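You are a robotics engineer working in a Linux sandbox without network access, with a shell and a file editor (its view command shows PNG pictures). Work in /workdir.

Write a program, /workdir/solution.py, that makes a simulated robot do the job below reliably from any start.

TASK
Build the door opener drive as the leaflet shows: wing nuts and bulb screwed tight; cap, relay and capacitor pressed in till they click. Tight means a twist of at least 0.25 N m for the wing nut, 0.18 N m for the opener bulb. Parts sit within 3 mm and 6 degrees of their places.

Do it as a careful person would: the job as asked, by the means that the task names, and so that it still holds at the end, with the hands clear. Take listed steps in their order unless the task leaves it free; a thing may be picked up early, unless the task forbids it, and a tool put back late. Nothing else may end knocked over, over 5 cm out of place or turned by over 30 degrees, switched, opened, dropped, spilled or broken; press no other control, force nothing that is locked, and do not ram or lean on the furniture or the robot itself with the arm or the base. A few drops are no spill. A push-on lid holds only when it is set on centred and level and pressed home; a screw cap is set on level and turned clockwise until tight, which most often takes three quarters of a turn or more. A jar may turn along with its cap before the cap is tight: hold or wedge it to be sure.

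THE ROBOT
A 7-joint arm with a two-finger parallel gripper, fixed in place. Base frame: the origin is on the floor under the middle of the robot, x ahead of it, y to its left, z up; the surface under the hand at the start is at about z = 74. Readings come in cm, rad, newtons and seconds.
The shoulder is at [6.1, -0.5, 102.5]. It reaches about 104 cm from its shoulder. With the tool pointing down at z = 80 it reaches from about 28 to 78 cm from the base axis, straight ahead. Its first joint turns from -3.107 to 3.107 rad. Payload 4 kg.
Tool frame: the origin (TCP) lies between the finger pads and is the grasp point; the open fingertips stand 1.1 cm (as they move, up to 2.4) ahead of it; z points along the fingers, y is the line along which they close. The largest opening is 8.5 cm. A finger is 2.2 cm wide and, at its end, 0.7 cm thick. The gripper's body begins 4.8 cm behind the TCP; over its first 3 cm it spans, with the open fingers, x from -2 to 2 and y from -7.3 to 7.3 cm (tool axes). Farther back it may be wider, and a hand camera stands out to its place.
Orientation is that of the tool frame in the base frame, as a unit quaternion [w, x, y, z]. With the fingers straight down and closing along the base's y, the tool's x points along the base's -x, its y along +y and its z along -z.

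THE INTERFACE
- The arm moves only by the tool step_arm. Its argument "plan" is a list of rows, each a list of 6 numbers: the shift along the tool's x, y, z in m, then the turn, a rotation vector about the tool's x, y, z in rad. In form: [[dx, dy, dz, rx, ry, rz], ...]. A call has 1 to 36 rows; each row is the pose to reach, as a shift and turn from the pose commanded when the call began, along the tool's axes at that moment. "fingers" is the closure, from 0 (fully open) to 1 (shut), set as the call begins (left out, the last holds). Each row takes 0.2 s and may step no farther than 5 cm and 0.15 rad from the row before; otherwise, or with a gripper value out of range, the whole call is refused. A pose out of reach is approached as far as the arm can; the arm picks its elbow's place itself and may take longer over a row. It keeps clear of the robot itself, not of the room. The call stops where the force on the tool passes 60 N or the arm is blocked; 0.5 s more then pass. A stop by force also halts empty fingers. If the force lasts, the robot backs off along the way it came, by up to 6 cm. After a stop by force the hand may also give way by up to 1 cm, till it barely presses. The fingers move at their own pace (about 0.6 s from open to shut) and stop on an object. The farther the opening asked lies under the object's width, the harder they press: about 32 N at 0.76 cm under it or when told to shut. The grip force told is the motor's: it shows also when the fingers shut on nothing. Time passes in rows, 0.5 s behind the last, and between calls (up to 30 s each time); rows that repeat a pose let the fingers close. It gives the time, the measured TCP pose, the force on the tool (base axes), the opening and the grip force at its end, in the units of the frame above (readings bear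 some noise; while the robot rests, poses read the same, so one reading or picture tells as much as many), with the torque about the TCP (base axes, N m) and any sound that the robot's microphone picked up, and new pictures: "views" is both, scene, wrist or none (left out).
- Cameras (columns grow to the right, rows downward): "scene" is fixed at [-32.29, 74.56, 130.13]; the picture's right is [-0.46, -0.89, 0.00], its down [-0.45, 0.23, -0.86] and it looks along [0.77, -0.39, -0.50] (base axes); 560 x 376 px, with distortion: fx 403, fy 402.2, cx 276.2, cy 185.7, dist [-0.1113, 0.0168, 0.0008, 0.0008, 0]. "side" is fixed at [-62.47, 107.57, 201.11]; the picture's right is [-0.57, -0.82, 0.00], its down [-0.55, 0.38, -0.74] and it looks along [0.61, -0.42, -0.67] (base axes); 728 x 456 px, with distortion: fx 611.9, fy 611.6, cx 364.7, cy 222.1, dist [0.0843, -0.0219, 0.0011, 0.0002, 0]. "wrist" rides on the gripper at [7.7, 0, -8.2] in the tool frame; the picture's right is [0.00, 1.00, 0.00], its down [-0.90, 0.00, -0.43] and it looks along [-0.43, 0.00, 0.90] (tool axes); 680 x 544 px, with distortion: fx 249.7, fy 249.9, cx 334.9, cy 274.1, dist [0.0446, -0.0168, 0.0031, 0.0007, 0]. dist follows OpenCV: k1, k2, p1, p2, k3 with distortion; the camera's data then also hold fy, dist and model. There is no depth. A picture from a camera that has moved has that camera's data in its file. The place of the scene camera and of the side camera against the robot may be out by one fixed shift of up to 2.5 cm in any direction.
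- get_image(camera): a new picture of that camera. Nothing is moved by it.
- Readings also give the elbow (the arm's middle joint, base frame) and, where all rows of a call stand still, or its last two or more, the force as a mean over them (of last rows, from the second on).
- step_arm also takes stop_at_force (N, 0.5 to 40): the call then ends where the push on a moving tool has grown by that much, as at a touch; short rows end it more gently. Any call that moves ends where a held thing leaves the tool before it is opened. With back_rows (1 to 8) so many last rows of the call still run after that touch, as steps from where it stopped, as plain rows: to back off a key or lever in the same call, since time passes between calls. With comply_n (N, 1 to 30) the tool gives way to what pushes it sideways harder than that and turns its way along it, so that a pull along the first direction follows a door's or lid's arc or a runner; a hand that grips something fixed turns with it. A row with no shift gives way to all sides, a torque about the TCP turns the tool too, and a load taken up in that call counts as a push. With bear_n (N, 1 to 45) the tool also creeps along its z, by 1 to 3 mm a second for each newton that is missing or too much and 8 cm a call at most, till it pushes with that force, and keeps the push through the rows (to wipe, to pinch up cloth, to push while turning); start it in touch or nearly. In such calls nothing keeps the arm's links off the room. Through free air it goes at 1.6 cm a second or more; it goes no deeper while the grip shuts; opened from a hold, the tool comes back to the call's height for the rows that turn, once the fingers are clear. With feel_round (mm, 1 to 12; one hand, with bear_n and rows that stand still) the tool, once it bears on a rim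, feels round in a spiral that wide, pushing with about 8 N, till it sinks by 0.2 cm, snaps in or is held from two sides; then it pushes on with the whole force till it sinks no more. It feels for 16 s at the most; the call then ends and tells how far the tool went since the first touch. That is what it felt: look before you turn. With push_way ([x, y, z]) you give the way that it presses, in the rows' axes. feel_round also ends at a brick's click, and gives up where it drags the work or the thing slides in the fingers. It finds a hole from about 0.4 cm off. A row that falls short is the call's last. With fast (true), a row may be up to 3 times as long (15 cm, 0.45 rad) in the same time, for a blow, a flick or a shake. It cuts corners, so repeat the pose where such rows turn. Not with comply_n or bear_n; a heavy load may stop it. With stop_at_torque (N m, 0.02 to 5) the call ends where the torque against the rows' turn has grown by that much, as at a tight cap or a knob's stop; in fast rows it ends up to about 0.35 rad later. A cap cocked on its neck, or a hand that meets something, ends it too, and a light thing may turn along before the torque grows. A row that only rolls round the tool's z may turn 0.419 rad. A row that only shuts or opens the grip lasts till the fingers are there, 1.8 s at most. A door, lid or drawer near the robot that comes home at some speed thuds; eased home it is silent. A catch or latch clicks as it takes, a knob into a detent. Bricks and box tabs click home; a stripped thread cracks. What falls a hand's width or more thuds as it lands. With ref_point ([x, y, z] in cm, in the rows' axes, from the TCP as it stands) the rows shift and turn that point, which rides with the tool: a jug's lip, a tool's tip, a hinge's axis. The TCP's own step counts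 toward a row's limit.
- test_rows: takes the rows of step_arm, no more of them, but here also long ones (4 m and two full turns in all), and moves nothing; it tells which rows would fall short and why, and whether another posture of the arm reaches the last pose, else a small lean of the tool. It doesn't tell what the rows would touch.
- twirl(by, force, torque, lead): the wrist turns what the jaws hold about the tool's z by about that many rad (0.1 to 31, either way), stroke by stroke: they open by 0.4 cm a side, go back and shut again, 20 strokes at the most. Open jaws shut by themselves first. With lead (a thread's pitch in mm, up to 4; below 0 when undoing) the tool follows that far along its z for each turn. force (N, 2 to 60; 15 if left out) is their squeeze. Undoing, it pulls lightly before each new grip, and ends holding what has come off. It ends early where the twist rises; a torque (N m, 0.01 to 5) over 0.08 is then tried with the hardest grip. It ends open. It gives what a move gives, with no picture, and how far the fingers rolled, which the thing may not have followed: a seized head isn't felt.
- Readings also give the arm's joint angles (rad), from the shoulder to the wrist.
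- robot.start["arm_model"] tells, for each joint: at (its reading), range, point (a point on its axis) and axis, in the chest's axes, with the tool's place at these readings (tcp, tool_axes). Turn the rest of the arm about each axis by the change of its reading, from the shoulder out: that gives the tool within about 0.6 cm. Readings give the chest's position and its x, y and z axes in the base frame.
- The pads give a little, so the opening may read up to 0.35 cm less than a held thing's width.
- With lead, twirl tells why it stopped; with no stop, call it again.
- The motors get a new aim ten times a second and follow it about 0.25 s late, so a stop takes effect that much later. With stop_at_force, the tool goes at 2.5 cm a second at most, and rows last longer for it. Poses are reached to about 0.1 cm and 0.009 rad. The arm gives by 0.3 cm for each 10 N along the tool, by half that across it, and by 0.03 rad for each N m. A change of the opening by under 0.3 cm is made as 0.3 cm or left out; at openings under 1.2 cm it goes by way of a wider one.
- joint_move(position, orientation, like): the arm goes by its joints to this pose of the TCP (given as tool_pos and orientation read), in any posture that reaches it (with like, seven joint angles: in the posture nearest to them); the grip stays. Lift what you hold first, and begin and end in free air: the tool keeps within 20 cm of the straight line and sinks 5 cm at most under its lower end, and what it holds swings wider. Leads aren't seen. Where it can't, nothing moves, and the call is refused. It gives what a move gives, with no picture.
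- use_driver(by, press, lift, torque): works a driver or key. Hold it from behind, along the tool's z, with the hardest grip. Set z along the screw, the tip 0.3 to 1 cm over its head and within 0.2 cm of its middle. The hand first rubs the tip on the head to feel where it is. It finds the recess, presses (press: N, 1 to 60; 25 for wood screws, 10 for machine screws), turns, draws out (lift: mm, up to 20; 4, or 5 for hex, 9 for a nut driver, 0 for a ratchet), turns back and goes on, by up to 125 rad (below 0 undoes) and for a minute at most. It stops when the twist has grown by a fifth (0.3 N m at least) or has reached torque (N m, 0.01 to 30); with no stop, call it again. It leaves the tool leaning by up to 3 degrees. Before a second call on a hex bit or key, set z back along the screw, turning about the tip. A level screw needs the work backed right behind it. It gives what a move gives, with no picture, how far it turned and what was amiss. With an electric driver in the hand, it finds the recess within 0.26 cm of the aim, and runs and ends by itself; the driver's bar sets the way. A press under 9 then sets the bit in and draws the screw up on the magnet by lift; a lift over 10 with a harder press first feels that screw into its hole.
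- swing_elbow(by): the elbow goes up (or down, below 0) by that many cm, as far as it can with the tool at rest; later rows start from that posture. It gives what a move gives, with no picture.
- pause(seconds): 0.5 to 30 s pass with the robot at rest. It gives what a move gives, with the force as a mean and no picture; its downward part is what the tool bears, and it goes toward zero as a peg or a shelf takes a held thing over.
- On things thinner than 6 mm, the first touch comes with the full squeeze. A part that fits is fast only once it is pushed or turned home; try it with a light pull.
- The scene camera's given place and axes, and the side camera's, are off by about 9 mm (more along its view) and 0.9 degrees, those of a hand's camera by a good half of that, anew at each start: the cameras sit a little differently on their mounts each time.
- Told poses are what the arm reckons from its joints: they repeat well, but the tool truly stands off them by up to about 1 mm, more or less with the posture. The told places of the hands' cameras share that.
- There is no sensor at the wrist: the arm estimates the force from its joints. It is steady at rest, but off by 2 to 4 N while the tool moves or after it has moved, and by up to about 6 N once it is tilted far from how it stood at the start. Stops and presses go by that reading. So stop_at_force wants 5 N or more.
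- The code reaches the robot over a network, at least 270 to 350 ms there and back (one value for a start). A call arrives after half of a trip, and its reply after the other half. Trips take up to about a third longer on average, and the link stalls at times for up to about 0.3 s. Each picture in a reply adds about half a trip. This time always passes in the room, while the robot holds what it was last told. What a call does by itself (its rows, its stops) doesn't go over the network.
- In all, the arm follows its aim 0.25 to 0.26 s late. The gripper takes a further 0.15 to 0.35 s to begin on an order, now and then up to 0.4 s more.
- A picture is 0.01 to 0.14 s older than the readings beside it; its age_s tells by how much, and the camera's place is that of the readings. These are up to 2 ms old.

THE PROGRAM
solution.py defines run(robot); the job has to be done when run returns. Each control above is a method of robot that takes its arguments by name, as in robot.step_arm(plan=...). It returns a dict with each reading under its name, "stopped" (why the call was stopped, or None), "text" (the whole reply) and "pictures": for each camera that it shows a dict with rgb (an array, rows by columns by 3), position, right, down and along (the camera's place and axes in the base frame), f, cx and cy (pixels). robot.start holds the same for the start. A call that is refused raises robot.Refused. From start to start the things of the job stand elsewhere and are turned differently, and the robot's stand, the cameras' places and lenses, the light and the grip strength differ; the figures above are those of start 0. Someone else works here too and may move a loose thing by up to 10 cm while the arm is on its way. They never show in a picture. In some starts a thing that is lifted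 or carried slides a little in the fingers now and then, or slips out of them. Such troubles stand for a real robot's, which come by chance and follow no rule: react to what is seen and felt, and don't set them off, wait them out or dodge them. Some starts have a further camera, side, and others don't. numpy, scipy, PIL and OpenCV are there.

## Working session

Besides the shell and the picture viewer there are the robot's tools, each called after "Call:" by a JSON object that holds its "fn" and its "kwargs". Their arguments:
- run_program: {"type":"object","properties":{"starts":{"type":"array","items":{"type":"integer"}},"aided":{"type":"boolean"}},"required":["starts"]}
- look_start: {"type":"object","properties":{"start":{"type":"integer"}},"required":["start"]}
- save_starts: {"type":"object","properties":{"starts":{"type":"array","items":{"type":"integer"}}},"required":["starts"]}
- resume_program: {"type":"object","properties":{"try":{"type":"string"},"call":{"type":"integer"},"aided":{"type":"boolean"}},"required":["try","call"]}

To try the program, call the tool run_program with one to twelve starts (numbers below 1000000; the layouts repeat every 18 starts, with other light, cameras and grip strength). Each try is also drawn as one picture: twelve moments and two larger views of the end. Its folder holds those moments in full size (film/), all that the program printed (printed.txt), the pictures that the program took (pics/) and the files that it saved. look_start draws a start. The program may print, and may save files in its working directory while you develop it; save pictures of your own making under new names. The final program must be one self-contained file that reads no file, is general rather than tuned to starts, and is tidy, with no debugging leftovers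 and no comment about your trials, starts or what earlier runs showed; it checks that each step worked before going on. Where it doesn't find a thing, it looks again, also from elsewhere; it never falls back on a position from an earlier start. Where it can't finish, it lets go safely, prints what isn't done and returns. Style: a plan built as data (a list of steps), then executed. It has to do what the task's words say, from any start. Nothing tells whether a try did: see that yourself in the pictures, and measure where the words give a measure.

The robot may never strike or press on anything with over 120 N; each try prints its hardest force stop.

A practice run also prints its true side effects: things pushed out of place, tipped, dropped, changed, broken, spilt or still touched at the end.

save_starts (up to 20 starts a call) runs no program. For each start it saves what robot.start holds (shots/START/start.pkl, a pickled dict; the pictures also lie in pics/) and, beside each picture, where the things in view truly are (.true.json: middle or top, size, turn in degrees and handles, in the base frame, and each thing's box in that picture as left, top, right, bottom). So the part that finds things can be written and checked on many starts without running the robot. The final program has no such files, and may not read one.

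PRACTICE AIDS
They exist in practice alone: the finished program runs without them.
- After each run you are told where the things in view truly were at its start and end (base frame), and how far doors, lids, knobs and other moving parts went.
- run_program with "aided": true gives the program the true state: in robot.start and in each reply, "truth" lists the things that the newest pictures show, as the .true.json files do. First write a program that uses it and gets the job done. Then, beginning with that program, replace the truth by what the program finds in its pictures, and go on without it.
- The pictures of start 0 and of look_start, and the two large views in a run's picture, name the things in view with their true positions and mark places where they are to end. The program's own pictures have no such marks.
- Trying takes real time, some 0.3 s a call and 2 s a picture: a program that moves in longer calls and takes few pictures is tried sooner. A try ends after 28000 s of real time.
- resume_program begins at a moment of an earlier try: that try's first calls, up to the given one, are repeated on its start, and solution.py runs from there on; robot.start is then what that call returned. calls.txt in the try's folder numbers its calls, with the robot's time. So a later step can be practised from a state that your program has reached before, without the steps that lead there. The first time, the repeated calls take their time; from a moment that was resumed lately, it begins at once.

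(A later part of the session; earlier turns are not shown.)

View /workdir/pics/a.png

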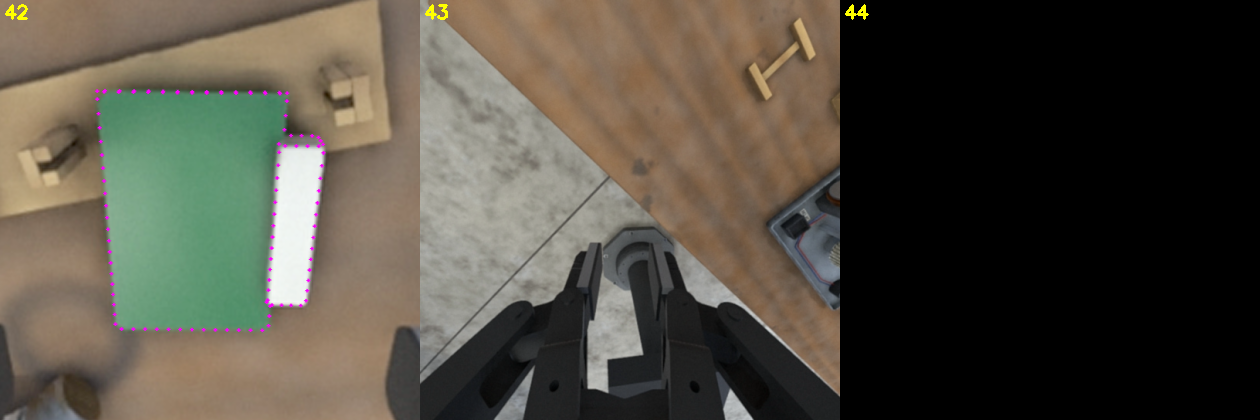

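```bash
cd /workdir; ls; wc -l src/*.py; cat solution.py; cat dev/live.py; ls runs | tail -8
```

```text
dev
pics
runs
shots
solution.py
src
start0
  107 src/a_geometry.py
  111 src/b_hand.py
  225 src/c_shape.py
   69 src/cc_kinds.py
  206 src/d_view.py
  194 src/e_search.py
   66 src/f_arm.py
   67 src/g_room.py
  176 src/h_grasp.py
  226 src/i_bench.py
   59 src/k_plan.py
  267 src/l_builder.py
 1773 total
RESUME=None; STOP=None
exec(open('/workdir/dev/live.py').read())
import glob,os,pickle,time,sys,traceback
for f in sorted(glob.glob('/workdir/src/*.py')): exec(compile(open(f).read(),f,'exec'))
np.set_printoptions(precision=2,suppress=True,linewidth=200)
KIND={'flanged bearing':'bearing','drive shaft':'shaft','nylon gear':'gear','shaft spacer':'spacer','bearing bridge':'bridge','chain sprocket':'sprocket','control board':'board','wing nut':'nut','shaft cap':'cap','motor capacitor':'capacitor','motor relay':'relay','opener bulb':'bulb'}
LOG=open('log.txt','w'); EVENTS=[]; STATE={}
class Rec:
    def __init__(s,robot): s.r=robot; s.start=robot.start; s.Refused=robot.Refused; s.log=[robot.start]; s.n=0; s.last=robot.start
    def __getattr__(s,name):
        f=getattr(s.r,name)
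        def call(**kw):
            try: out=f(**kw)
            except s.Refused as e:
                note('REFUSED',name,str(e)[:160]); raise
            s.n+=1; s.last=out
            for l in out['text'].split('\n'):
                if l.startswith('heard'): note('  >>',l)
            if out.get('stopped') and 'as was asked' not in out['stopped'] and 'amount asked' not in out['stopped']: note('  >>',out['stopped'][:150])
            if out.get('pictures'): s.log.append(out)
            return out
        return call
def fmt(x):
    if isinstance(x,(float,np.floating)): return f'{x:.2f}'
    if isinstance(x,Thing):
        t=f'<{x.middle} tilt{np.degrees(tilt_of(x.place)):.1f} yaw{np.degrees(yaw_of(x.place)):.0f}'
        c=[k for k in REC.log[-1].get('truth',[]) if KIND.get(k['name'],k['name'])==x.kind]
        if c:
            k=min(c,key=lambda k:norm(x.middle-k['centre'])); t+=f" err{x.middle-k['centre']} t{k['tilt']} y{k['yaw']}"
        return t+'>'
    if isinstance(x,View): return f'pic{len(REC.log)-1}'
    if isinstance(x,Step): return x.name
    if isinstance(x,Transfer):
        ln=lambda t:round(np.degrees(np.arccos(np.clip(-t.tool[2,2],-1,1))))
        return f'w{x.grip.width} {ln(x.pick)}>{ln(x.put)} c{x.cost:.1f} open{x.pick.opening:.1f}/{x.put.opening:.1f} seat={x.to_seat}'
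    if isinstance(x,np.ndarray) and x.shape==(4,4): return f'{x[:3,3]} {np.degrees(turn_of(x)).round(1)}'
    if isinstance(x,str): return x[:150] if not ('as was asked' in x or 'amount asked' in x) else 'STOP'
    if isinstance(x,list) and x and isinstance(x[0],(float,np.floating)): return str(np.array(x))
    return str(x)
def note(*a):
    LOG.write(f'{REC.n:4d} {REC.last["clock"]:6.0f} '+' '.join(map(fmt,a))+'\n'); LOG.flush()
    b=STATE.get('b')
    if b and a[0] in('sight','sighted','load','fitted','step','setback','find','chassis'):
        B=b.bench; tup=lambda t:t and (t.kind,t.place)
        EVENTS.append(dict(tag=a[0],n=REC.n,pic=len(REC.log)-1,things=[tup(x) for x in a if isinstance(x,Thing)],text=' '.join(map(fmt,a)),
            mount=B.mount,table=tup(B.table),chassis=tup(B.chassis),loose=[tup(t) for t in B.loose],fitted={PLAN.index(k):tup(v) for k,v in B.fitted.items()},load=tup(B.load),grip=b.grip and b.grip.width))
_init=Builder.__init__
def init(s,robot): _init(s,robot); STATE['b']=s
Builder.__init__=init
_print=print
def print(*a): note('PRINT',*a); (_print(*a) if not str(a[0]).endswith(': done') else 0)
_run=run
def restore(b,path,n):
    e=[e for e in pickle.load(open(path+'/events.pkl','rb')) if e['n']<=n][-1]; B=b.bench; th=lambda t:t and Thing(*t)
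    B.mount=e['mount']; B.table=th(e['table']); B.chassis=th(e['chassis']); B.loose=[th(t) for t in e['loose']]; B.fitted={PLAN[k]:th(v) for k,v in e['fitted'].items()}
    return len(e['fitted'])
def run(robot):
    global REC,PLAN
    REC=Rec(robot); t0=time.time()
    try:
        if RESUME:
            def survey(s): pass
            b=Builder(REC) if robot.start.get('pictures',{}).get('wrist') else None
            if not b:
                REC.start=REC.step_arm(plan=[[0]*6],views='wrist'); b=Builder(REC)
            k=restore(b,*RESUME)
            for st in PLAN[k:STOP]: note('step',st.name); b.carry_out(st)
        else: _run(REC)
    except Exception: note(traceback.format_exc()[-140:]); _print(traceback.format_exc()[-900:])
    finally:
        for r in REC.log:
            for p in r.get('pictures',{}).values():
                if 'rgb' in p and not isinstance(p['rgb'],bytes): p['rgb']=cv2.imencode('.jpg',p['rgb'],[1,97,cv2.IMWRITE_JPEG_SAMPLING_FACTOR,cv2.IMWRITE_JPEG_SAMPLING_FACTOR_444])[1].tobytes()
        pickle.dump(REC.log,open('log.pkl','wb')); pickle.dump(EVENTS,open('events.pkl','wb'))
        _print('calls',REC.n,'pics',len(REC.log),'clock',REC.last['clock'],'real',round(time.time()-t0))
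027_start15
027_start16
027_start17
027_start9
028_start5
029_start0
029_start1
029_start2
```

```bash
cd /workdir; cat src/a_geometry.py src/b_hand.py src/c_shape.py src/cc_kinds.py
```

```text
"""Builds the door opener drive in the order of its leaflet.

The wrist camera is calibrated on the chassis, and every thing is found by matching a model of its
shape and colours to the pictures. PLAN, at the end of the file, lists the steps; each one is
carried out, checked by sight and by feel, and tried again where the check fails.

Lengths are in cm, angles in rad, and poses are 4 x 4 matrices in the robot's base frame.
"""
import itertools
import re
from contextlib import suppress
from dataclasses import dataclass, replace
from functools import cache
from math import cos, pi, radians, sin
from operator import itemgetter

import cv2
import numpy as np
from numpy.linalg import inv, norm
from scipy.spatial import cKDTree
from scipy.spatial.transform import Rotation

TABLE_HEIGHT = 74.0
UP = np.array([0.0, 0.0, 1.0])
first = itemgetter(0)


class Setback(Exception):
    """A move or a check did not work out; the step may be tried again."""


# ---------------------------------------------------------------------------------------- geometry

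def unit(vectors):
    return vectors / np.maximum(norm(vectors, axis=-1, keepdims=True), 1e-12)


def wrap(angle, period=2 * pi):
    return (angle + period / 2) % period - period / 2


def pose(at=(0, 0, 0), turn=(0, 0, 0)):
    """The pose with the given origin and rotation vector."""
    result = np.eye(4)
    result[:3, :3] = cv2.Rodrigues(np.array(turn, float))[0]
    result[:3, 3] = at
    return result


def shift(x=0.0, y=0.0, z=0.0):
    return pose((x, y, z))


def about_x(angle):
    return pose(turn=(angle, 0, 0))


def about_y(angle):
    return pose(turn=(0, angle, 0))


def about_z(angle):
    return pose(turn=(0, 0, angle))


def frame(at, z_axis, y_hint):
    """The pose at a point whose z is given and whose y lies as near to the hint as it can."""
    z_axis = unit(np.array(z_axis, float))
    x_axis = unit(np.cross(y_hint, z_axis))
    result = np.eye(4)
    result[:3] = np.column_stack([x_axis, np.cross(z_axis, x_axis), z_axis, at])
    return result


def moved(place, points):
    return np.asarray(points, float) @ place[:3, :3].T + place[:3, 3]


def turn_of(place):
    return Rotation.from_matrix(place[:3, :3]).as_rotvec()


def yaw_of(place):
    return np.arctan2(place[1, 0], place[0, 0])


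def tilt_of(place):
    return np.arccos(np.clip(place[2, 2], -1, 1))


def heading(angle):
    return np.array([cos(angle), sin(angle), 0.0])


def distance(one, other):
    return norm(one[:3, 3] - other[:3, 3])


def spun_like(place, other, folds=0):
    """The pose spun about its z, freely or by whole folds of a turn, to come nearest to the other."""
    change = inv(place) @ other
    angle = np.arctan2(change[1, 0] - change[0, 1], change[0, 0] + change[1, 1])
    return place @ about_z(angle - wrap(angle, 2 * pi / folds) if folds else angle)


def circle(count):
    return np.arange(count) * 2 * pi / count


# ------------------------------------------------------------------------- the arm's and hand's build

SHOULDER = np.array([6.0, 0.0, 102.5])
UPPER_ARM, FOREARM, HAND_LENGTH = 42.08, 31.43, 30.95
LOWEST_JOINTS = np.array([-2.6, -2.15, -3.0, 0.3, -3.0, -2.0, -3.0])
HIGHEST_JOINTS = np.array([1.7, 2.15, 3.0, 2.48, 3.0, 2.0, 3.0])
SWIVELS = np.array([0.0, -0.4, 0.4, -0.8, 0.8, -1.2, 1.2])
FULL_OPENING = 8.5


def spins(axis, angles):
    """Rotation matrices about the y (1) or z (2) axis, one for each angle."""
    one, other = (axis + 1) % 3, (axis + 2) % 3
    result = np.zeros((len(angles), 3, 3))
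    result[:, axis, axis] = 1
    result[:, one, one] = result[:, other, other] = np.cos(angles)
    result[:, other, one] = np.sin(angles)
    result[:, one, other] = -np.sin(angles)
    return result


def tool_poses(joints):
    """The tool's pose for each row of joint angles."""
    q = np.atleast_2d(joints).T
    upper = spins(2, q[0]) @ spins(1, q[1])
    fore = upper @ spins(2, -q[2]) @ spins(1, q[3])
    hand = fore @ spins(2, -q[4]) @ spins(1, q[5]) @ spins(2, pi - q[6])
    result = np.tile(np.eye(4), (len(hand), 1, 1))
    result[:, :3, :3] = hand
    result[:, :3, 3] = (SHOULDER + UPPER_ARM * upper[:, :, 2] + FOREARM * fore[:, :, 2]
                        + HAND_LENGTH * hand[:, :, 2])
    return result


def wrist_of(tool):
    return tool[:3, 3] - HAND_LENGTH * tool[:3, 2] - SHOULDER


def postures(tool, swivels=SWIVELS):
    """The sets of joint angles that reach a pose: several elbow swivels, both wrist flips."""
    wrist = wrist_of(tool)
    bend = (wrist @ wrist - UPPER_ARM ** 2 - FOREARM ** 2) / (2 * UPPER_ARM * FOREARM)
    if abs(bend) > 1:
        return np.zeros((0, 7))
    q3 = np.array(swivels, float)
    q4 = np.full_like(q3, np.arccos(bend))
    ahead, aside = FOREARM * np.sin(q4) * np.cos(q3), -FOREARM * np.sin(q4) * np.sin(q3)
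    along = UPPER_ARM + FOREARM * bend
    span = np.hypot(ahead, along)
    dip = np.arccos(np.clip(wrist[2] / span, -1, 1))
    q2 = dip - np.arctan2(ahead, along)
    q1 = np.arctan2(wrist[1], wrist[0]) - np.arctan2(aside, span * np.sin(dip))
    fore = spins(2, q1) @ spins(1, q2) @ spins(2, -q3) @ spins(1, q4)
    rest = fore.transpose(0, 2, 1) @ tool[:3, :3]
    q5 = -np.arctan2(rest[:, 1, 2], rest[:, 0, 2])
    q6 = np.arccos(np.clip(rest[:, 2, 2], -1, 1))
    q7 = pi - np.arctan2(rest[:, 2, 1], -rest[:, 2, 0])
    found = wrap(np.vstack([np.column_stack([q1, q2, q3, q4, q5, q6, q7]),
                            np.column_stack([q1, q2, q3, q4, q5 + pi, -q6, q7 + pi])]))
    return found[((found > LOWEST_JOINTS) & (found < HIGHEST_JOINTS)).all(axis=1)]


def strain(joints):
    """How awkward each posture is: elbow swung out, wrist flipped or straight, joints near their ends."""
    q = np.atleast_2d(joints)
    spare = np.minimum(q - LOWEST_JOINTS, HIGHEST_JOINTS - q)
    return (0.8 * abs(q[:, 2]) + 0.3 * abs(q[:, 4]) + 4 * np.maximum(0.3 - spare, 0).sum(axis=1)
            + 3 * np.maximum(0.35 - abs(q[:, 5]), 0))


def within_reach(tool, reach=70.5):
    """The pose, drawn in level toward the shoulder if the arm would not reach it."""
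    wrist = wrist_of(tool)
    allowed = np.sqrt(max(reach ** 2 - wrist[2] ** 2, 0))
    return shift(*-unit(wrist[:2]) * max(norm(wrist[:2]) - allowed, 0)) @ tool


def fingertip(opening):
    """How far the fingertips stand ahead of the TCP."""
    return np.sqrt(5.6 ** 2 - (opening / 2 - 0.6) ** 2) - 3.147


def hand_boxes(opening):
    """Boxes (low corner, high corner) round the hand in the tool frame; the first six are fingers."""
    tip, half = fingertip(opening), opening / 2
    boxes = []
    for wide, thick, back, front in ((1.1, 0.75, 2.0, 0.0), (1.1, 1.45, 4.0, 2.0), (1.6, 3.1, 5.9, 4.0)):
        boxes.append([(-wide, half, tip - back), (wide, half + thick, tip - front)])
        boxes.append([(-wide, -half - thick, tip - back), (wide, -half, tip - front)])
    links = max(6.4, half + 3.1)
    boxes += [[(-2.0, 1.0, -4.8), (2.0, links, tip - 5.9)], [(-2.0, -links, -4.8), (2.0, -1.0, tip - 5.9)],
              [(-2.0, -links, -9.5), (2.0, links, -4.8)],
              [(-5.4, -3.3, -35.0), (5.4, 3.3, -8.0)], [(-3.3, -5.4, -35.0), (3.3, 5.4, -8.0)],
              [(5.0, -2.5, -12.0), (10.2, 2.5, -6.6)], [(0.0, -4.7, -21.0), (8.5, 4.7, -14.0)]]
    return np.array(boxes)


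def corners(boxes):
    picks = np.array(list(itertools.product((0, 1), repeat=3)))
    return boxes[:, picks, np.arange(3)]


def box_gaps(boxes, points):
    """For each box, its distance from the nearest point; below zero where a point is inside."""
    if not len(points):
        return np.full(len(boxes), np.inf)
    beyond = abs(points.T[None] - boxes.mean(axis=1)[:, :, None]) - np.diff(boxes, axis=1)[:, 0, :, None] / 2
    outside = np.sqrt((np.maximum(beyond, 0) ** 2).sum(axis=1))
    return (outside + np.minimum(beyond.max(axis=1), 0)).min(axis=1)


# ------------------------------------------------------------------------------------------ shapes

# The look of each material when it faces up, against the table's: brightness, warmth (red over blue)
# and greenness on a log scale, and the spread of each.
COLOURS = {
    "table": (0.0, -0.06, 0.01, 0.27, 0.17, 0.04),
    "wood": (0.25, 0.1, 0.075, 0.27, 0.13, 0.03),
    "bronze": (0.15, 0.58, 0.18, 0.35, 0.22, 0.06),
    "steel": (0.45, -0.45, 0.0, 0.45, 0.16, 0.05),
    "grey": (0.1, -0.55, 0.0, 0.35, 0.15, 0.05),
    "white": (0.8, -0.4, 0.02, 0.3, 0.13, 0.05),
    "paper": (0.65, -0.37, 0.01, 0.45, 0.13, 0.05),
    "black": (-0.42, -0.38, -0.02, 0.35, 0.2, 0.06),
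    "hole": (-0.7, 0.0, 0.0, 0.6, 0.6, 0.12),
    "red": (0.0, 0.56, -0.38, 0.35, 0.3, 0.12),
    "yellow": (0.35, 0.7, 0.38, 0.35, 0.3, 0.1),
    "green": (-0.05, -0.75, 0.42, 0.35, 0.25, 0.14),
    "blue": (0.1, -1.28, -0.12, 0.35, 0.27, 0.08),
}
SHADE = 0.7  # how much darker a face looks when it stands upright

# How much brighter than the table the uncoloured materials look when they face up.
TONES = {"white": 1.2, "steel": 0.7, "grey": 0.5, "black": -0.6, "hole": -0.61}


@dataclass
class Loft:
    """A skin over a stack of rings, with one material for each band between two rings."""
    rings: np.ndarray
    materials: list
    crisp: bool = True  # whether its edges are exact enough to be looked for in pictures

    def at(self, place):
        return replace(self, rings=moved(place, self.rings))


def lathe(materials, profile, sides=24, crisp=True):
    """A turned body. The profile lists (radius, height); a radius may be given for each side."""
    angles = circle(sides)
    rings = [np.column_stack([radius * np.cos(angles), radius * np.sin(angles), np.full(sides, z)])
             for radius, z in profile]
    names = materials.split()
    return Loft(np.array(rings), names * (len(rings) - 1) if len(names) == 1 else names, crisp)


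def hexagon(across, sides=24):
    """Radii that make a lathe's ring a hexagon with a flat toward y."""
    return across / 2 / np.cos(wrap(circle(sides) - pi / 2, pi / 3))


def prism(material, outline, low, high, crisp=True):
    """An upright prism over a counter-clockwise outline."""
    outline = np.array(outline, float)
    middle = np.tile(outline.mean(axis=0), (len(outline), 1))
    rings = [np.column_stack([ring, np.full(len(ring), z)])
             for ring, z in ((middle, low), (outline, low), (outline, high), (middle, high))]
    return Loft(np.array(rings), [material] * 3, crisp)


def block(material, x, y, z, crisp=True):
    """A box over the given ranges of x, y and z."""
    return prism(material, [(x[0], y[0]), (x[1], y[0]), (x[1], y[1]), (x[0], y[1])], *z, crisp)


def rounded(length, width, radius, steps=4):
    """The outline of a rectangle with round corners."""
    return [(sx * (length / 2 - radius) + radius * cos(angle), sy * (width / 2 - radius) + radius * sin(angle))
            for quarter, (sx, sy) in enumerate(((1, 1), (-1, 1), (-1, -1), (1, -1)))
            for angle in (quarter + np.linspace(0, 1, steps)) * pi / 2]


def wall(material, outline_at, profile):
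    """A wall round a floor plan; the profile lists (inset, height)."""
    rings = [[(x, y, z) for x, y in outline_at(inset)] for inset, z in profile]
    return Loft(np.array(rings), [material] * (len(rings) - 1))


def patch(materials, outline, x, y, z):
    """A label or a hole's mouth on a top face; the materials are the face's and the patch's."""
    rings = [[(x + size * u, y + size * v, z + 0.01) for u, v in outline] for size in (1.02, 1, 0)]
    return Loft(np.array(rings), materials.split())


def disc(radius):
    return [(radius * cos(angle), radius * sin(angle)) for angle in circle(20)]


class Shape:
    """A thing's surface, sampled into points on its faces and on its edges."""

    def __init__(self, *lofts, spacing=0.35):
        faces, edges, triangles = [], [], []
        for loft in lofts:
            rings, names = loft.rings, np.array(loft.materials)
            after = np.roll(rings, -1, axis=1)
            quads = np.stack([rings[:-1], after[:-1], after[1:], rings[1:]], axis=2)
            normals = unit(np.cross(quads[:, :, 2] - quads[:, :, 0], quads[:, :, 3] - quads[:, :, 1]))
            triangles += [quads[:, :, picks].reshape(-1, 3, 3) for picks in ([0, 1, 2], [0, 2, 3])]
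            for band, side in np.ndindex(quads.shape[:2]):
                points, area = self.spread(quads[band, side], spacing)
                faces += [(point, normals[band, side], share, names[band]) for point, share in zip(points, area)]
            if loft.crisp:
                edges += self.edges_of(rings, normals, names, spacing)
        self.points, self.normals, self.areas, materials = map(np.array, zip(*faces))
        self.colours = np.array([COLOURS[name] for name in materials], np.float32)
        self.edges = [np.array(column) for column in zip(*edges)]
        if edges:
            self.edges[3] = np.vectorize(TONES.get, otypes=[float])(self.edges[3], np.nan)
        triangles = np.vstack(triangles)
        self.triangles = triangles[norm(np.cross(*(triangles[:, 1:] - triangles[:, :1]).swapaxes(0, 1)), axis=1) > 1e-9]
        self.vertices = np.unique(self.triangles.reshape(-1, 3).round(3), axis=0)
        self.box = np.array([[self.vertices.min(axis=0), self.vertices.max(axis=0)]])
        self.middle = self.box[0].mean(axis=0)
        self.radius = norm(self.vertices - self.middle, axis=1).max()
        cloud = np.vstack([self.vertices, *self.edges[:1], self.points])
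        self.cloud = cloud[np.unique((cloud / spacing).round(), axis=0, return_index=True)[1]]

    @staticmethod
    def spread(quad, spacing):
        """Points spread evenly over a face, and the area that each stands for."""
        a, b, c, d = quad
        counts = [int(max(norm(p), norm(q)) / spacing / 1.3) + 1 for p, q in ((b - a, c - d), (d - a, c - b))]
        u, v = (grid.reshape(-1, 1) for grid in np.meshgrid(*((np.arange(n) + 0.5) / n for n in counts)))
        area = norm(np.cross((b - a) * (1 - v) + (c - d) * v, (d - a) * (1 - u) + (c - b) * u), axis=1)
        return (a + (b - a) * u) * (1 - v) + (d + (c - d) * u) * v, area / len(u)

    @staticmethod
    def edges_of(rings, normals, names, spacing):
        """Points on edges: place, run, the normals and materials to the left and right, and if it is a crease."""
        found = []
        for band, side in np.ndindex(normals.shape[:2]):
            neighbours = [(rings[band + 1, side], (band, side - 1), (band, side))]
            if band:
                neighbours.append((rings[band, (side + 1) % rings.shape[1]], (band, side), (band - 1, side)))
            for end, left, right in neighbours:
                run, flatness = end - rings[band, side], normals[left] @ normals[right]
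                border = names[left[0]] != names[right[0]]
                if norm(run) > 0.03 and (border or flatness < 0.9999):
                    count = int(norm(run) / spacing) + 1
                    found += [(end - run * (k + 0.5) / count, run / count, (normals[left], normals[right]),
                               (names[left[0]], names[right[0]]), border or flatness < 0.7) for k in range(count)]
        return found

    def hides(self, eye, points):
        """Which points lie behind this shape as seen from the eye (all in the shape's frame)."""
        rays, centre = points - eye, self.middle - eye
        hidden = norm(np.cross(unit(rays), centre), axis=1) < self.radius
        if hidden.any():
            a, b, c = (self.triangles - eye).swapaxes(0, 1)
            sides = np.stack([np.cross(b, c), np.cross(c, a), np.cross(a, b)])
            volume = (sides[0] * a).sum(axis=1)
            facing = volume < -1e-9
            near = rays[hidden].astype(np.float32)
            u, v, w = (sides[:, facing] / volume[facing, None]).astype(np.float32) @ near.T
            hidden[hidden] = ((u > 0) & (v > 0) & (w > 0) & (u + v + w > 1 + 0.08 / norm(near, axis=1))).any(axis=0)
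        return hidden


BOSS, STUDS = (-1.5, -1.8), ((-7.3, -1.8), (4.3, -1.8))
LAMP_SOCKET, CAPACITOR_CLIP, RELAY_SOCKET, GUIDES = (11.8, 4.5), (11.4, -5.2), (-12.2, -5.8), (0.0, 7.0)
ALONG_X = about_y(pi / 2)
WING = prism("steel", [(0.67, 0.4), (1.16, 0.4), (1.87, 1.17), (1.83, 1.93), (1.2, 1.93), (0.67, 1.03)],
             -0.19, 0.19).at(about_x(pi / 2))
TIP = lathe("steel", [(0.42, 10.6), (0.42, 11.78), (0.32, 11.9), (0, 11.9)], 12)
TEETH = [(radius * cos(tooth + side), radius * sin(tooth + side)) for tooth in circle(9)
         for radius, side in ((1.42, -0.24), (2.05, -0.03), (2.05, 0.03), (1.42, 0.24))]

SHAPES = {
    "chassis": Shape(
        wall("grey", lambda inset: rounded(33.0 - 2 * inset, 19.0 - 2 * inset, 0.83 - inset),
             [(0, 0), (0, 1.54), (0.28, 1.54), (0.28, 0.4)]),
        lathe("grey", [(1.67, 0.4), (1.67, 1.95), (1.03, 1.95), (1.03, 0.4)]).at(shift(*BOSS)),
        lathe("white white hole", [(1.9, 0.4), (1.9, 3.3), (1.33, 3.3), (1.33, 0.4)]).at(shift(*LAMP_SOCKET)),
        lathe("black", [(2.04, 0.4), (2.04, 2.4), (0, 2.4)]).at(shift(*CAPACITOR_CLIP)),
        block("black", (-1.72, 1.72), (-1.72, 1.72), (0.4, 1.6)).at(shift(*RELAY_SOCKET)),
        *(lathe("steel", [(0.64, 0.4), (0.64, 7.8), (0.37, 7.8), (0.37, 9.3), (0, 9.3)], 12).at(shift(*stud))
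          for stud in STUDS),
        *(block("black", (x - 0.47, x + 0.47), (6.42, 7.58), (0.4, 4.1)) for x in (-4.5, 4.5)),
        *(patch("grey white", rounded(3.03, 0.96, 0, 1), x, y, 0.4) for x, y in ((11.8, 1.7), (11.4, -2.2), (-12.2, -3.1))),
        patch("black white", rounded(2.03, 4.63, 0, 1), -12.37, 2.25, 7.1),
        block("grey", (2.44, 2.98), (1.35, 3.3), (0.4, 4.85)),
        block("black", (-14.0, -10.8), (-0.9, 5.4), (0.4, 7.1), crisp=False),
        lathe("hole", [(0, -16.0), (2.45, -16.0), (2.45, -8.8), (0, -8.8)], 12, False).at(shift(0, 2.25, 4.0) @ ALONG_X),
        lathe("hole", [(0.4, -8.8), (0.4, -4.3), (0.95, -4.3), (0.95, 1.3), (0.4, 1.3), (0.4, 2.4)], 8,
              False).at(shift(0, 2.25, 4.0) @ ALONG_X), spacing=0.6),
    "jig": Shape(block("wood", (-5.05, 9.45), (-2.2, 2.2), (0, 0.6)), block("wood", (-9.45, -5.05), (-2.2, 2.2), (0, 2.5)),
                 patch("wood hole", disc(1.35), -7.25, 0, 2.5),
                 *(block("wood", (x - 0.5, x + 0.5), (-0.6, 0.6), (0.6, 3.6)) for x in (-1.05, 7.95)), spacing=0.55),
    "stand": Shape(block("wood", (-2.5, 2.5), (-2.5, 2.5), (0, 4.5)), patch("wood hole", disc(0.75), 0, 0, 4.5),
                   spacing=0.55),
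    "floor": Shape(block("grey", (-16.2, 16.2), (-9.2, 9.2), (0, 0.4), crisp=False), spacing=1),
    "table": Shape(block("table", (-70, 70), (0, 75), (-0.05, 0)), spacing=3),
    "leaflet": Shape(block("paper", (-21.3, 21.3), (0, 31.6), (-0.1, 0)).at(about_x(radians(57))),
                     prism("paper", [(0, 0), (0, 19.5), (-26.2, 17.3)], -21.5, 21.5, False).at(ALONG_X), spacing=1.2),
    "bearing": Shape(lathe("bronze bronze bronze bronze bronze hole", [
        (0.7, 0), (0.98, 0), (0.98, 1.22), (1.37, 1.22), (1.37, 2.05), (0.7, 2.05), (0.7, 0)])),
    "shaft": Shape(lathe("steel", [(0, 0), (hexagon(1.1, 12), 0), (hexagon(1.1, 12), 10.6), (0, 10.6)], 12), TIP),
    "shoulder": Shape(lathe("steel", [(hexagon(1.1, 12), 10.55), (hexagon(1.1, 12), 10.6), (0, 10.6)], 12),
                      replace(TIP, crisp=False), spacing=0.1),
    "gear": Shape(lathe("white", [(0.6, 0), (3.1, 0), (3.1, 1.95), (1.2, 1.95)], crisp=False),
                  lathe("white white hole", [(1.28, 1.95), (1.28, 3.13), (hexagon(1.16), 3.13), (hexagon(1.16), 0)]),
                  spacing=0.4),
    "spacer": Shape(lathe("black black black hole", [(0.7, 0), (1.1, 0), (1.1, 1.14), (0.7, 1.14), (0.7, 0)])),
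    "bridge": Shape(prism("steel", rounded(14.54, 3.56, 0.78), 0, 0.72),
                    *(patch("steel hole", disc(radius), x, 0, 0.72) for radius, x in ((1.04, 0), (0.45, -5.8), (0.45, 5.8))),
                    spacing=0.5),
    "nut": Shape(lathe("steel steel steel hole", [(0.42, 0), (0.85, 0), (0.89, 0.87), (0.42, 0.87), (0.42, 0)], 16),
                 WING, WING.at(about_z(pi)), spacing=0.28),
    "sprocket": Shape(prism("black", TEETH, 0, 0.45),
                      lathe("black black hole", [(1.19, 0.45), (1.19, 1.57), (hexagon(1.18), 1.57), (hexagon(1.18), 0.45)])),
    "cap": Shape(lathe("hole red red red red", [(0.45, 1.1), (0.45, 0), (0.88, 0), (0.88, 1.38), (0.72, 1.55), (0, 1.55)]), spacing=0.3),
    "board": Shape(block("green", (-4.49, 4.49), (-0.08, 0.08), (0, 5.78)),
                   block("white", (-2.99, 2.99), (-0.53, 0.53), (5.6, 6.97)),
                   block("black", (-3.6, -1.4), (-1.35, -0.08), (1.2, 3.3)),
                   block("black", (-0.4, 2.1), (-0.3, -0.08), (3.5, 4.6), crisp=False),
                   block("red", (1.4, 3.3), (-0.98, -0.08), (0.9, 2.2)), spacing=0.45),
    "bulb": Shape(lathe("grey " * 4 + "white " * 8, [
        (0, 0), (0.75, 0), (1.18, 0.45), (1.18, 2.33), (1.31, 2.33), (1.52, 3.33), (2.1, 4.93), (2.27, 5.63), (2.3, 6.33),
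        (2.11, 7.03), (1.66, 7.73), (0.9, 8.19), (0, 8.37)]), spacing=0.45),
    "capacitor": Shape(lathe("steel steel steel yellow steel black", [
        (0, 0.06), (1.53, 0.06), (1.71, 0.6), (1.71, 3.0), (1.71, 5.38), (1.71, 6.17), (0, 6.17)]), spacing=0.4),
    "relay": Shape(block("blue", (-1.38, 1.38), (-1.38, 1.38), (0, 2.95))),
}


# ------------------------------------------------------------------------------- the kinds of things

# How far a first guess may be off, as shifts along and turns about x, y and z.
FLAT = (1, 1, 0.02, 0.002, 0.002, 0.2)  # for a thing that stands on the table
LEVEL = (1, 1, 0.5, 0.01, 0.01, 0.2)  # for one that stands on something else
LOOSE = (1, 1, 0.5, 0.15, 0.15, 0.2)  # for one that may lean on something
UNSURE = (1, 1, 1, 0.02, 0.02, 0.2)  # for one that is seen before the camera is calibrated
STANDING = (0.15, 0.15, 0.05, 0.02, 0.02, 0)  # for one that stands in a hole, about its foot
SEATED = (0.05, 0.05, 0.1, 0.02, 0.02, 0.1)  # for one that has been set in
IN_HAND = (0.15, 0.03, 0.1, 0.01, 0.03, 0.02)  # for one in the fingers, in the tool's axes


def tipped(*degrees):
    """For each tilt about a thing's x, the direction in the thing that then points up."""
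    return tuple((0.0, sin(radians(tilt)), cos(radians(tilt))) for tilt in degrees)


@dataclass(frozen=True)
class Grip:
    """A place on a thing's z axis where the pads may hold it."""
    width: float
    height: float
    depth: float  # how far the fingertips should pass that place
    sides: int = 24  # the number of directions in which the jaws may close there
    turned: tuple = (0, 0, 0)  # takes the thing's y to the first of them
    slide: float = 0.7  # how far the pads' middles may be off the place


@dataclass
class Kind:
    """How a kind of thing is found and held."""
    material: str  # the colour that gives it away
    size: float  # of a blob of that colour
    height: float  # of that blob
    rests: tuple  # the directions in it that may point up, the usual one first
    grips: tuple = ()  # the first is the one to fit it with
    folds: int = 0  # how many ways it fits in a turn about its z; 0 if it is round
    yaws: int = 24  # how many ways of facing are tried in a full turn
    spread: tuple = FLAT

    def facings(self, up):
        """The turns about the vertical that look different."""
        if abs(up[2]) < 0.999:
            return circle(self.yaws)
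        return circle(self.yaws)[:self.yaws // self.folds if self.folds else 1]


ACROSS, ENDWISE = (0, 0, pi / 2), (pi / 2, 0, 0)

KINDS = {
    "jig": Kind("wood", 7, 0.8, tipped(0), folds=1, yaws=48),
    "stand": Kind("wood", 5, 4.5, tipped(0), folds=4),
    "shaft": Kind("steel", 3, 1.0, tipped(90), (Grip(1.14, 9.6, 1.1, 6),), 6, 48),
    "bridge": Kind("steel", 5, 1.3, tipped(0), (Grip(3.56, 0.4, 0.75, 2),), 2, 48, LEVEL),
    "board": Kind("green", 7, 1.5, ((-0.088, 0.992, -0.092), *tipped(-80, 65, 0)),
                  (Grip(6.05, 6.55, 0.4, 2, ACROSS, 1.05), Grip(6.97, 3.485, 0.4, 2, ENDWISE)), 1, 24, LOOSE),
    "gear": Kind("white", 6, 2.0, tipped(0, 90, 180), (Grip(2.58, 2.75, 0.55), Grip(6.3, 1.0, 0.7)), 6, 36),
    "bulb": Kind("white", 4.5, 2.6, tipped(80), (Grip(4.5, 6.1, 1.1), Grip(4.5, 6.1, 1.1, 2, (0.4, 0, 0)))),
    "capacitor": Kind("yellow", 3, 2.6, tipped(90, 0, 180), (Grip(3.4, 4.5, 1.1), Grip(6.15, 3.1, 0.9, 2, ENDWISE))),
    "relay": Kind("blue", 3, 2.4, tipped(0), (Grip(2.78, 2.1, 0.8, 4),), 4),
    "cap": Kind("red", 2, 1.3, tipped(0, 90, 180), (Grip(1.76, 1.0, 0.55),)),
    "bearing": Kind("bronze", 2.7, 1.8, tipped(0, 72, 180), (Grip(2.72, 1.75, 0.36), Grip(2.72, 1.6, 0.7))),
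    "sprocket": Kind("black", 3.5, 0.8, tipped(0, 128, 180), (Grip(2.4, 1.2, 0.5), Grip(4.0, 0.25, 0.5)), 3, 36),
    "spacer": Kind("black", 2.2, 1.0, tipped(0, 90), (Grip(2.2, 0.75, 0.53),)),
    "nut": Kind("steel", 2.2, 1.0, tipped(0, 108),
                (Grip(0.39, 1.55, 0.45, 2), Grip(3.7, 1.5, 0.7, 2, ACROSS), Grip(1.78, 0.5, 0.3, 2)), 2),
}
```

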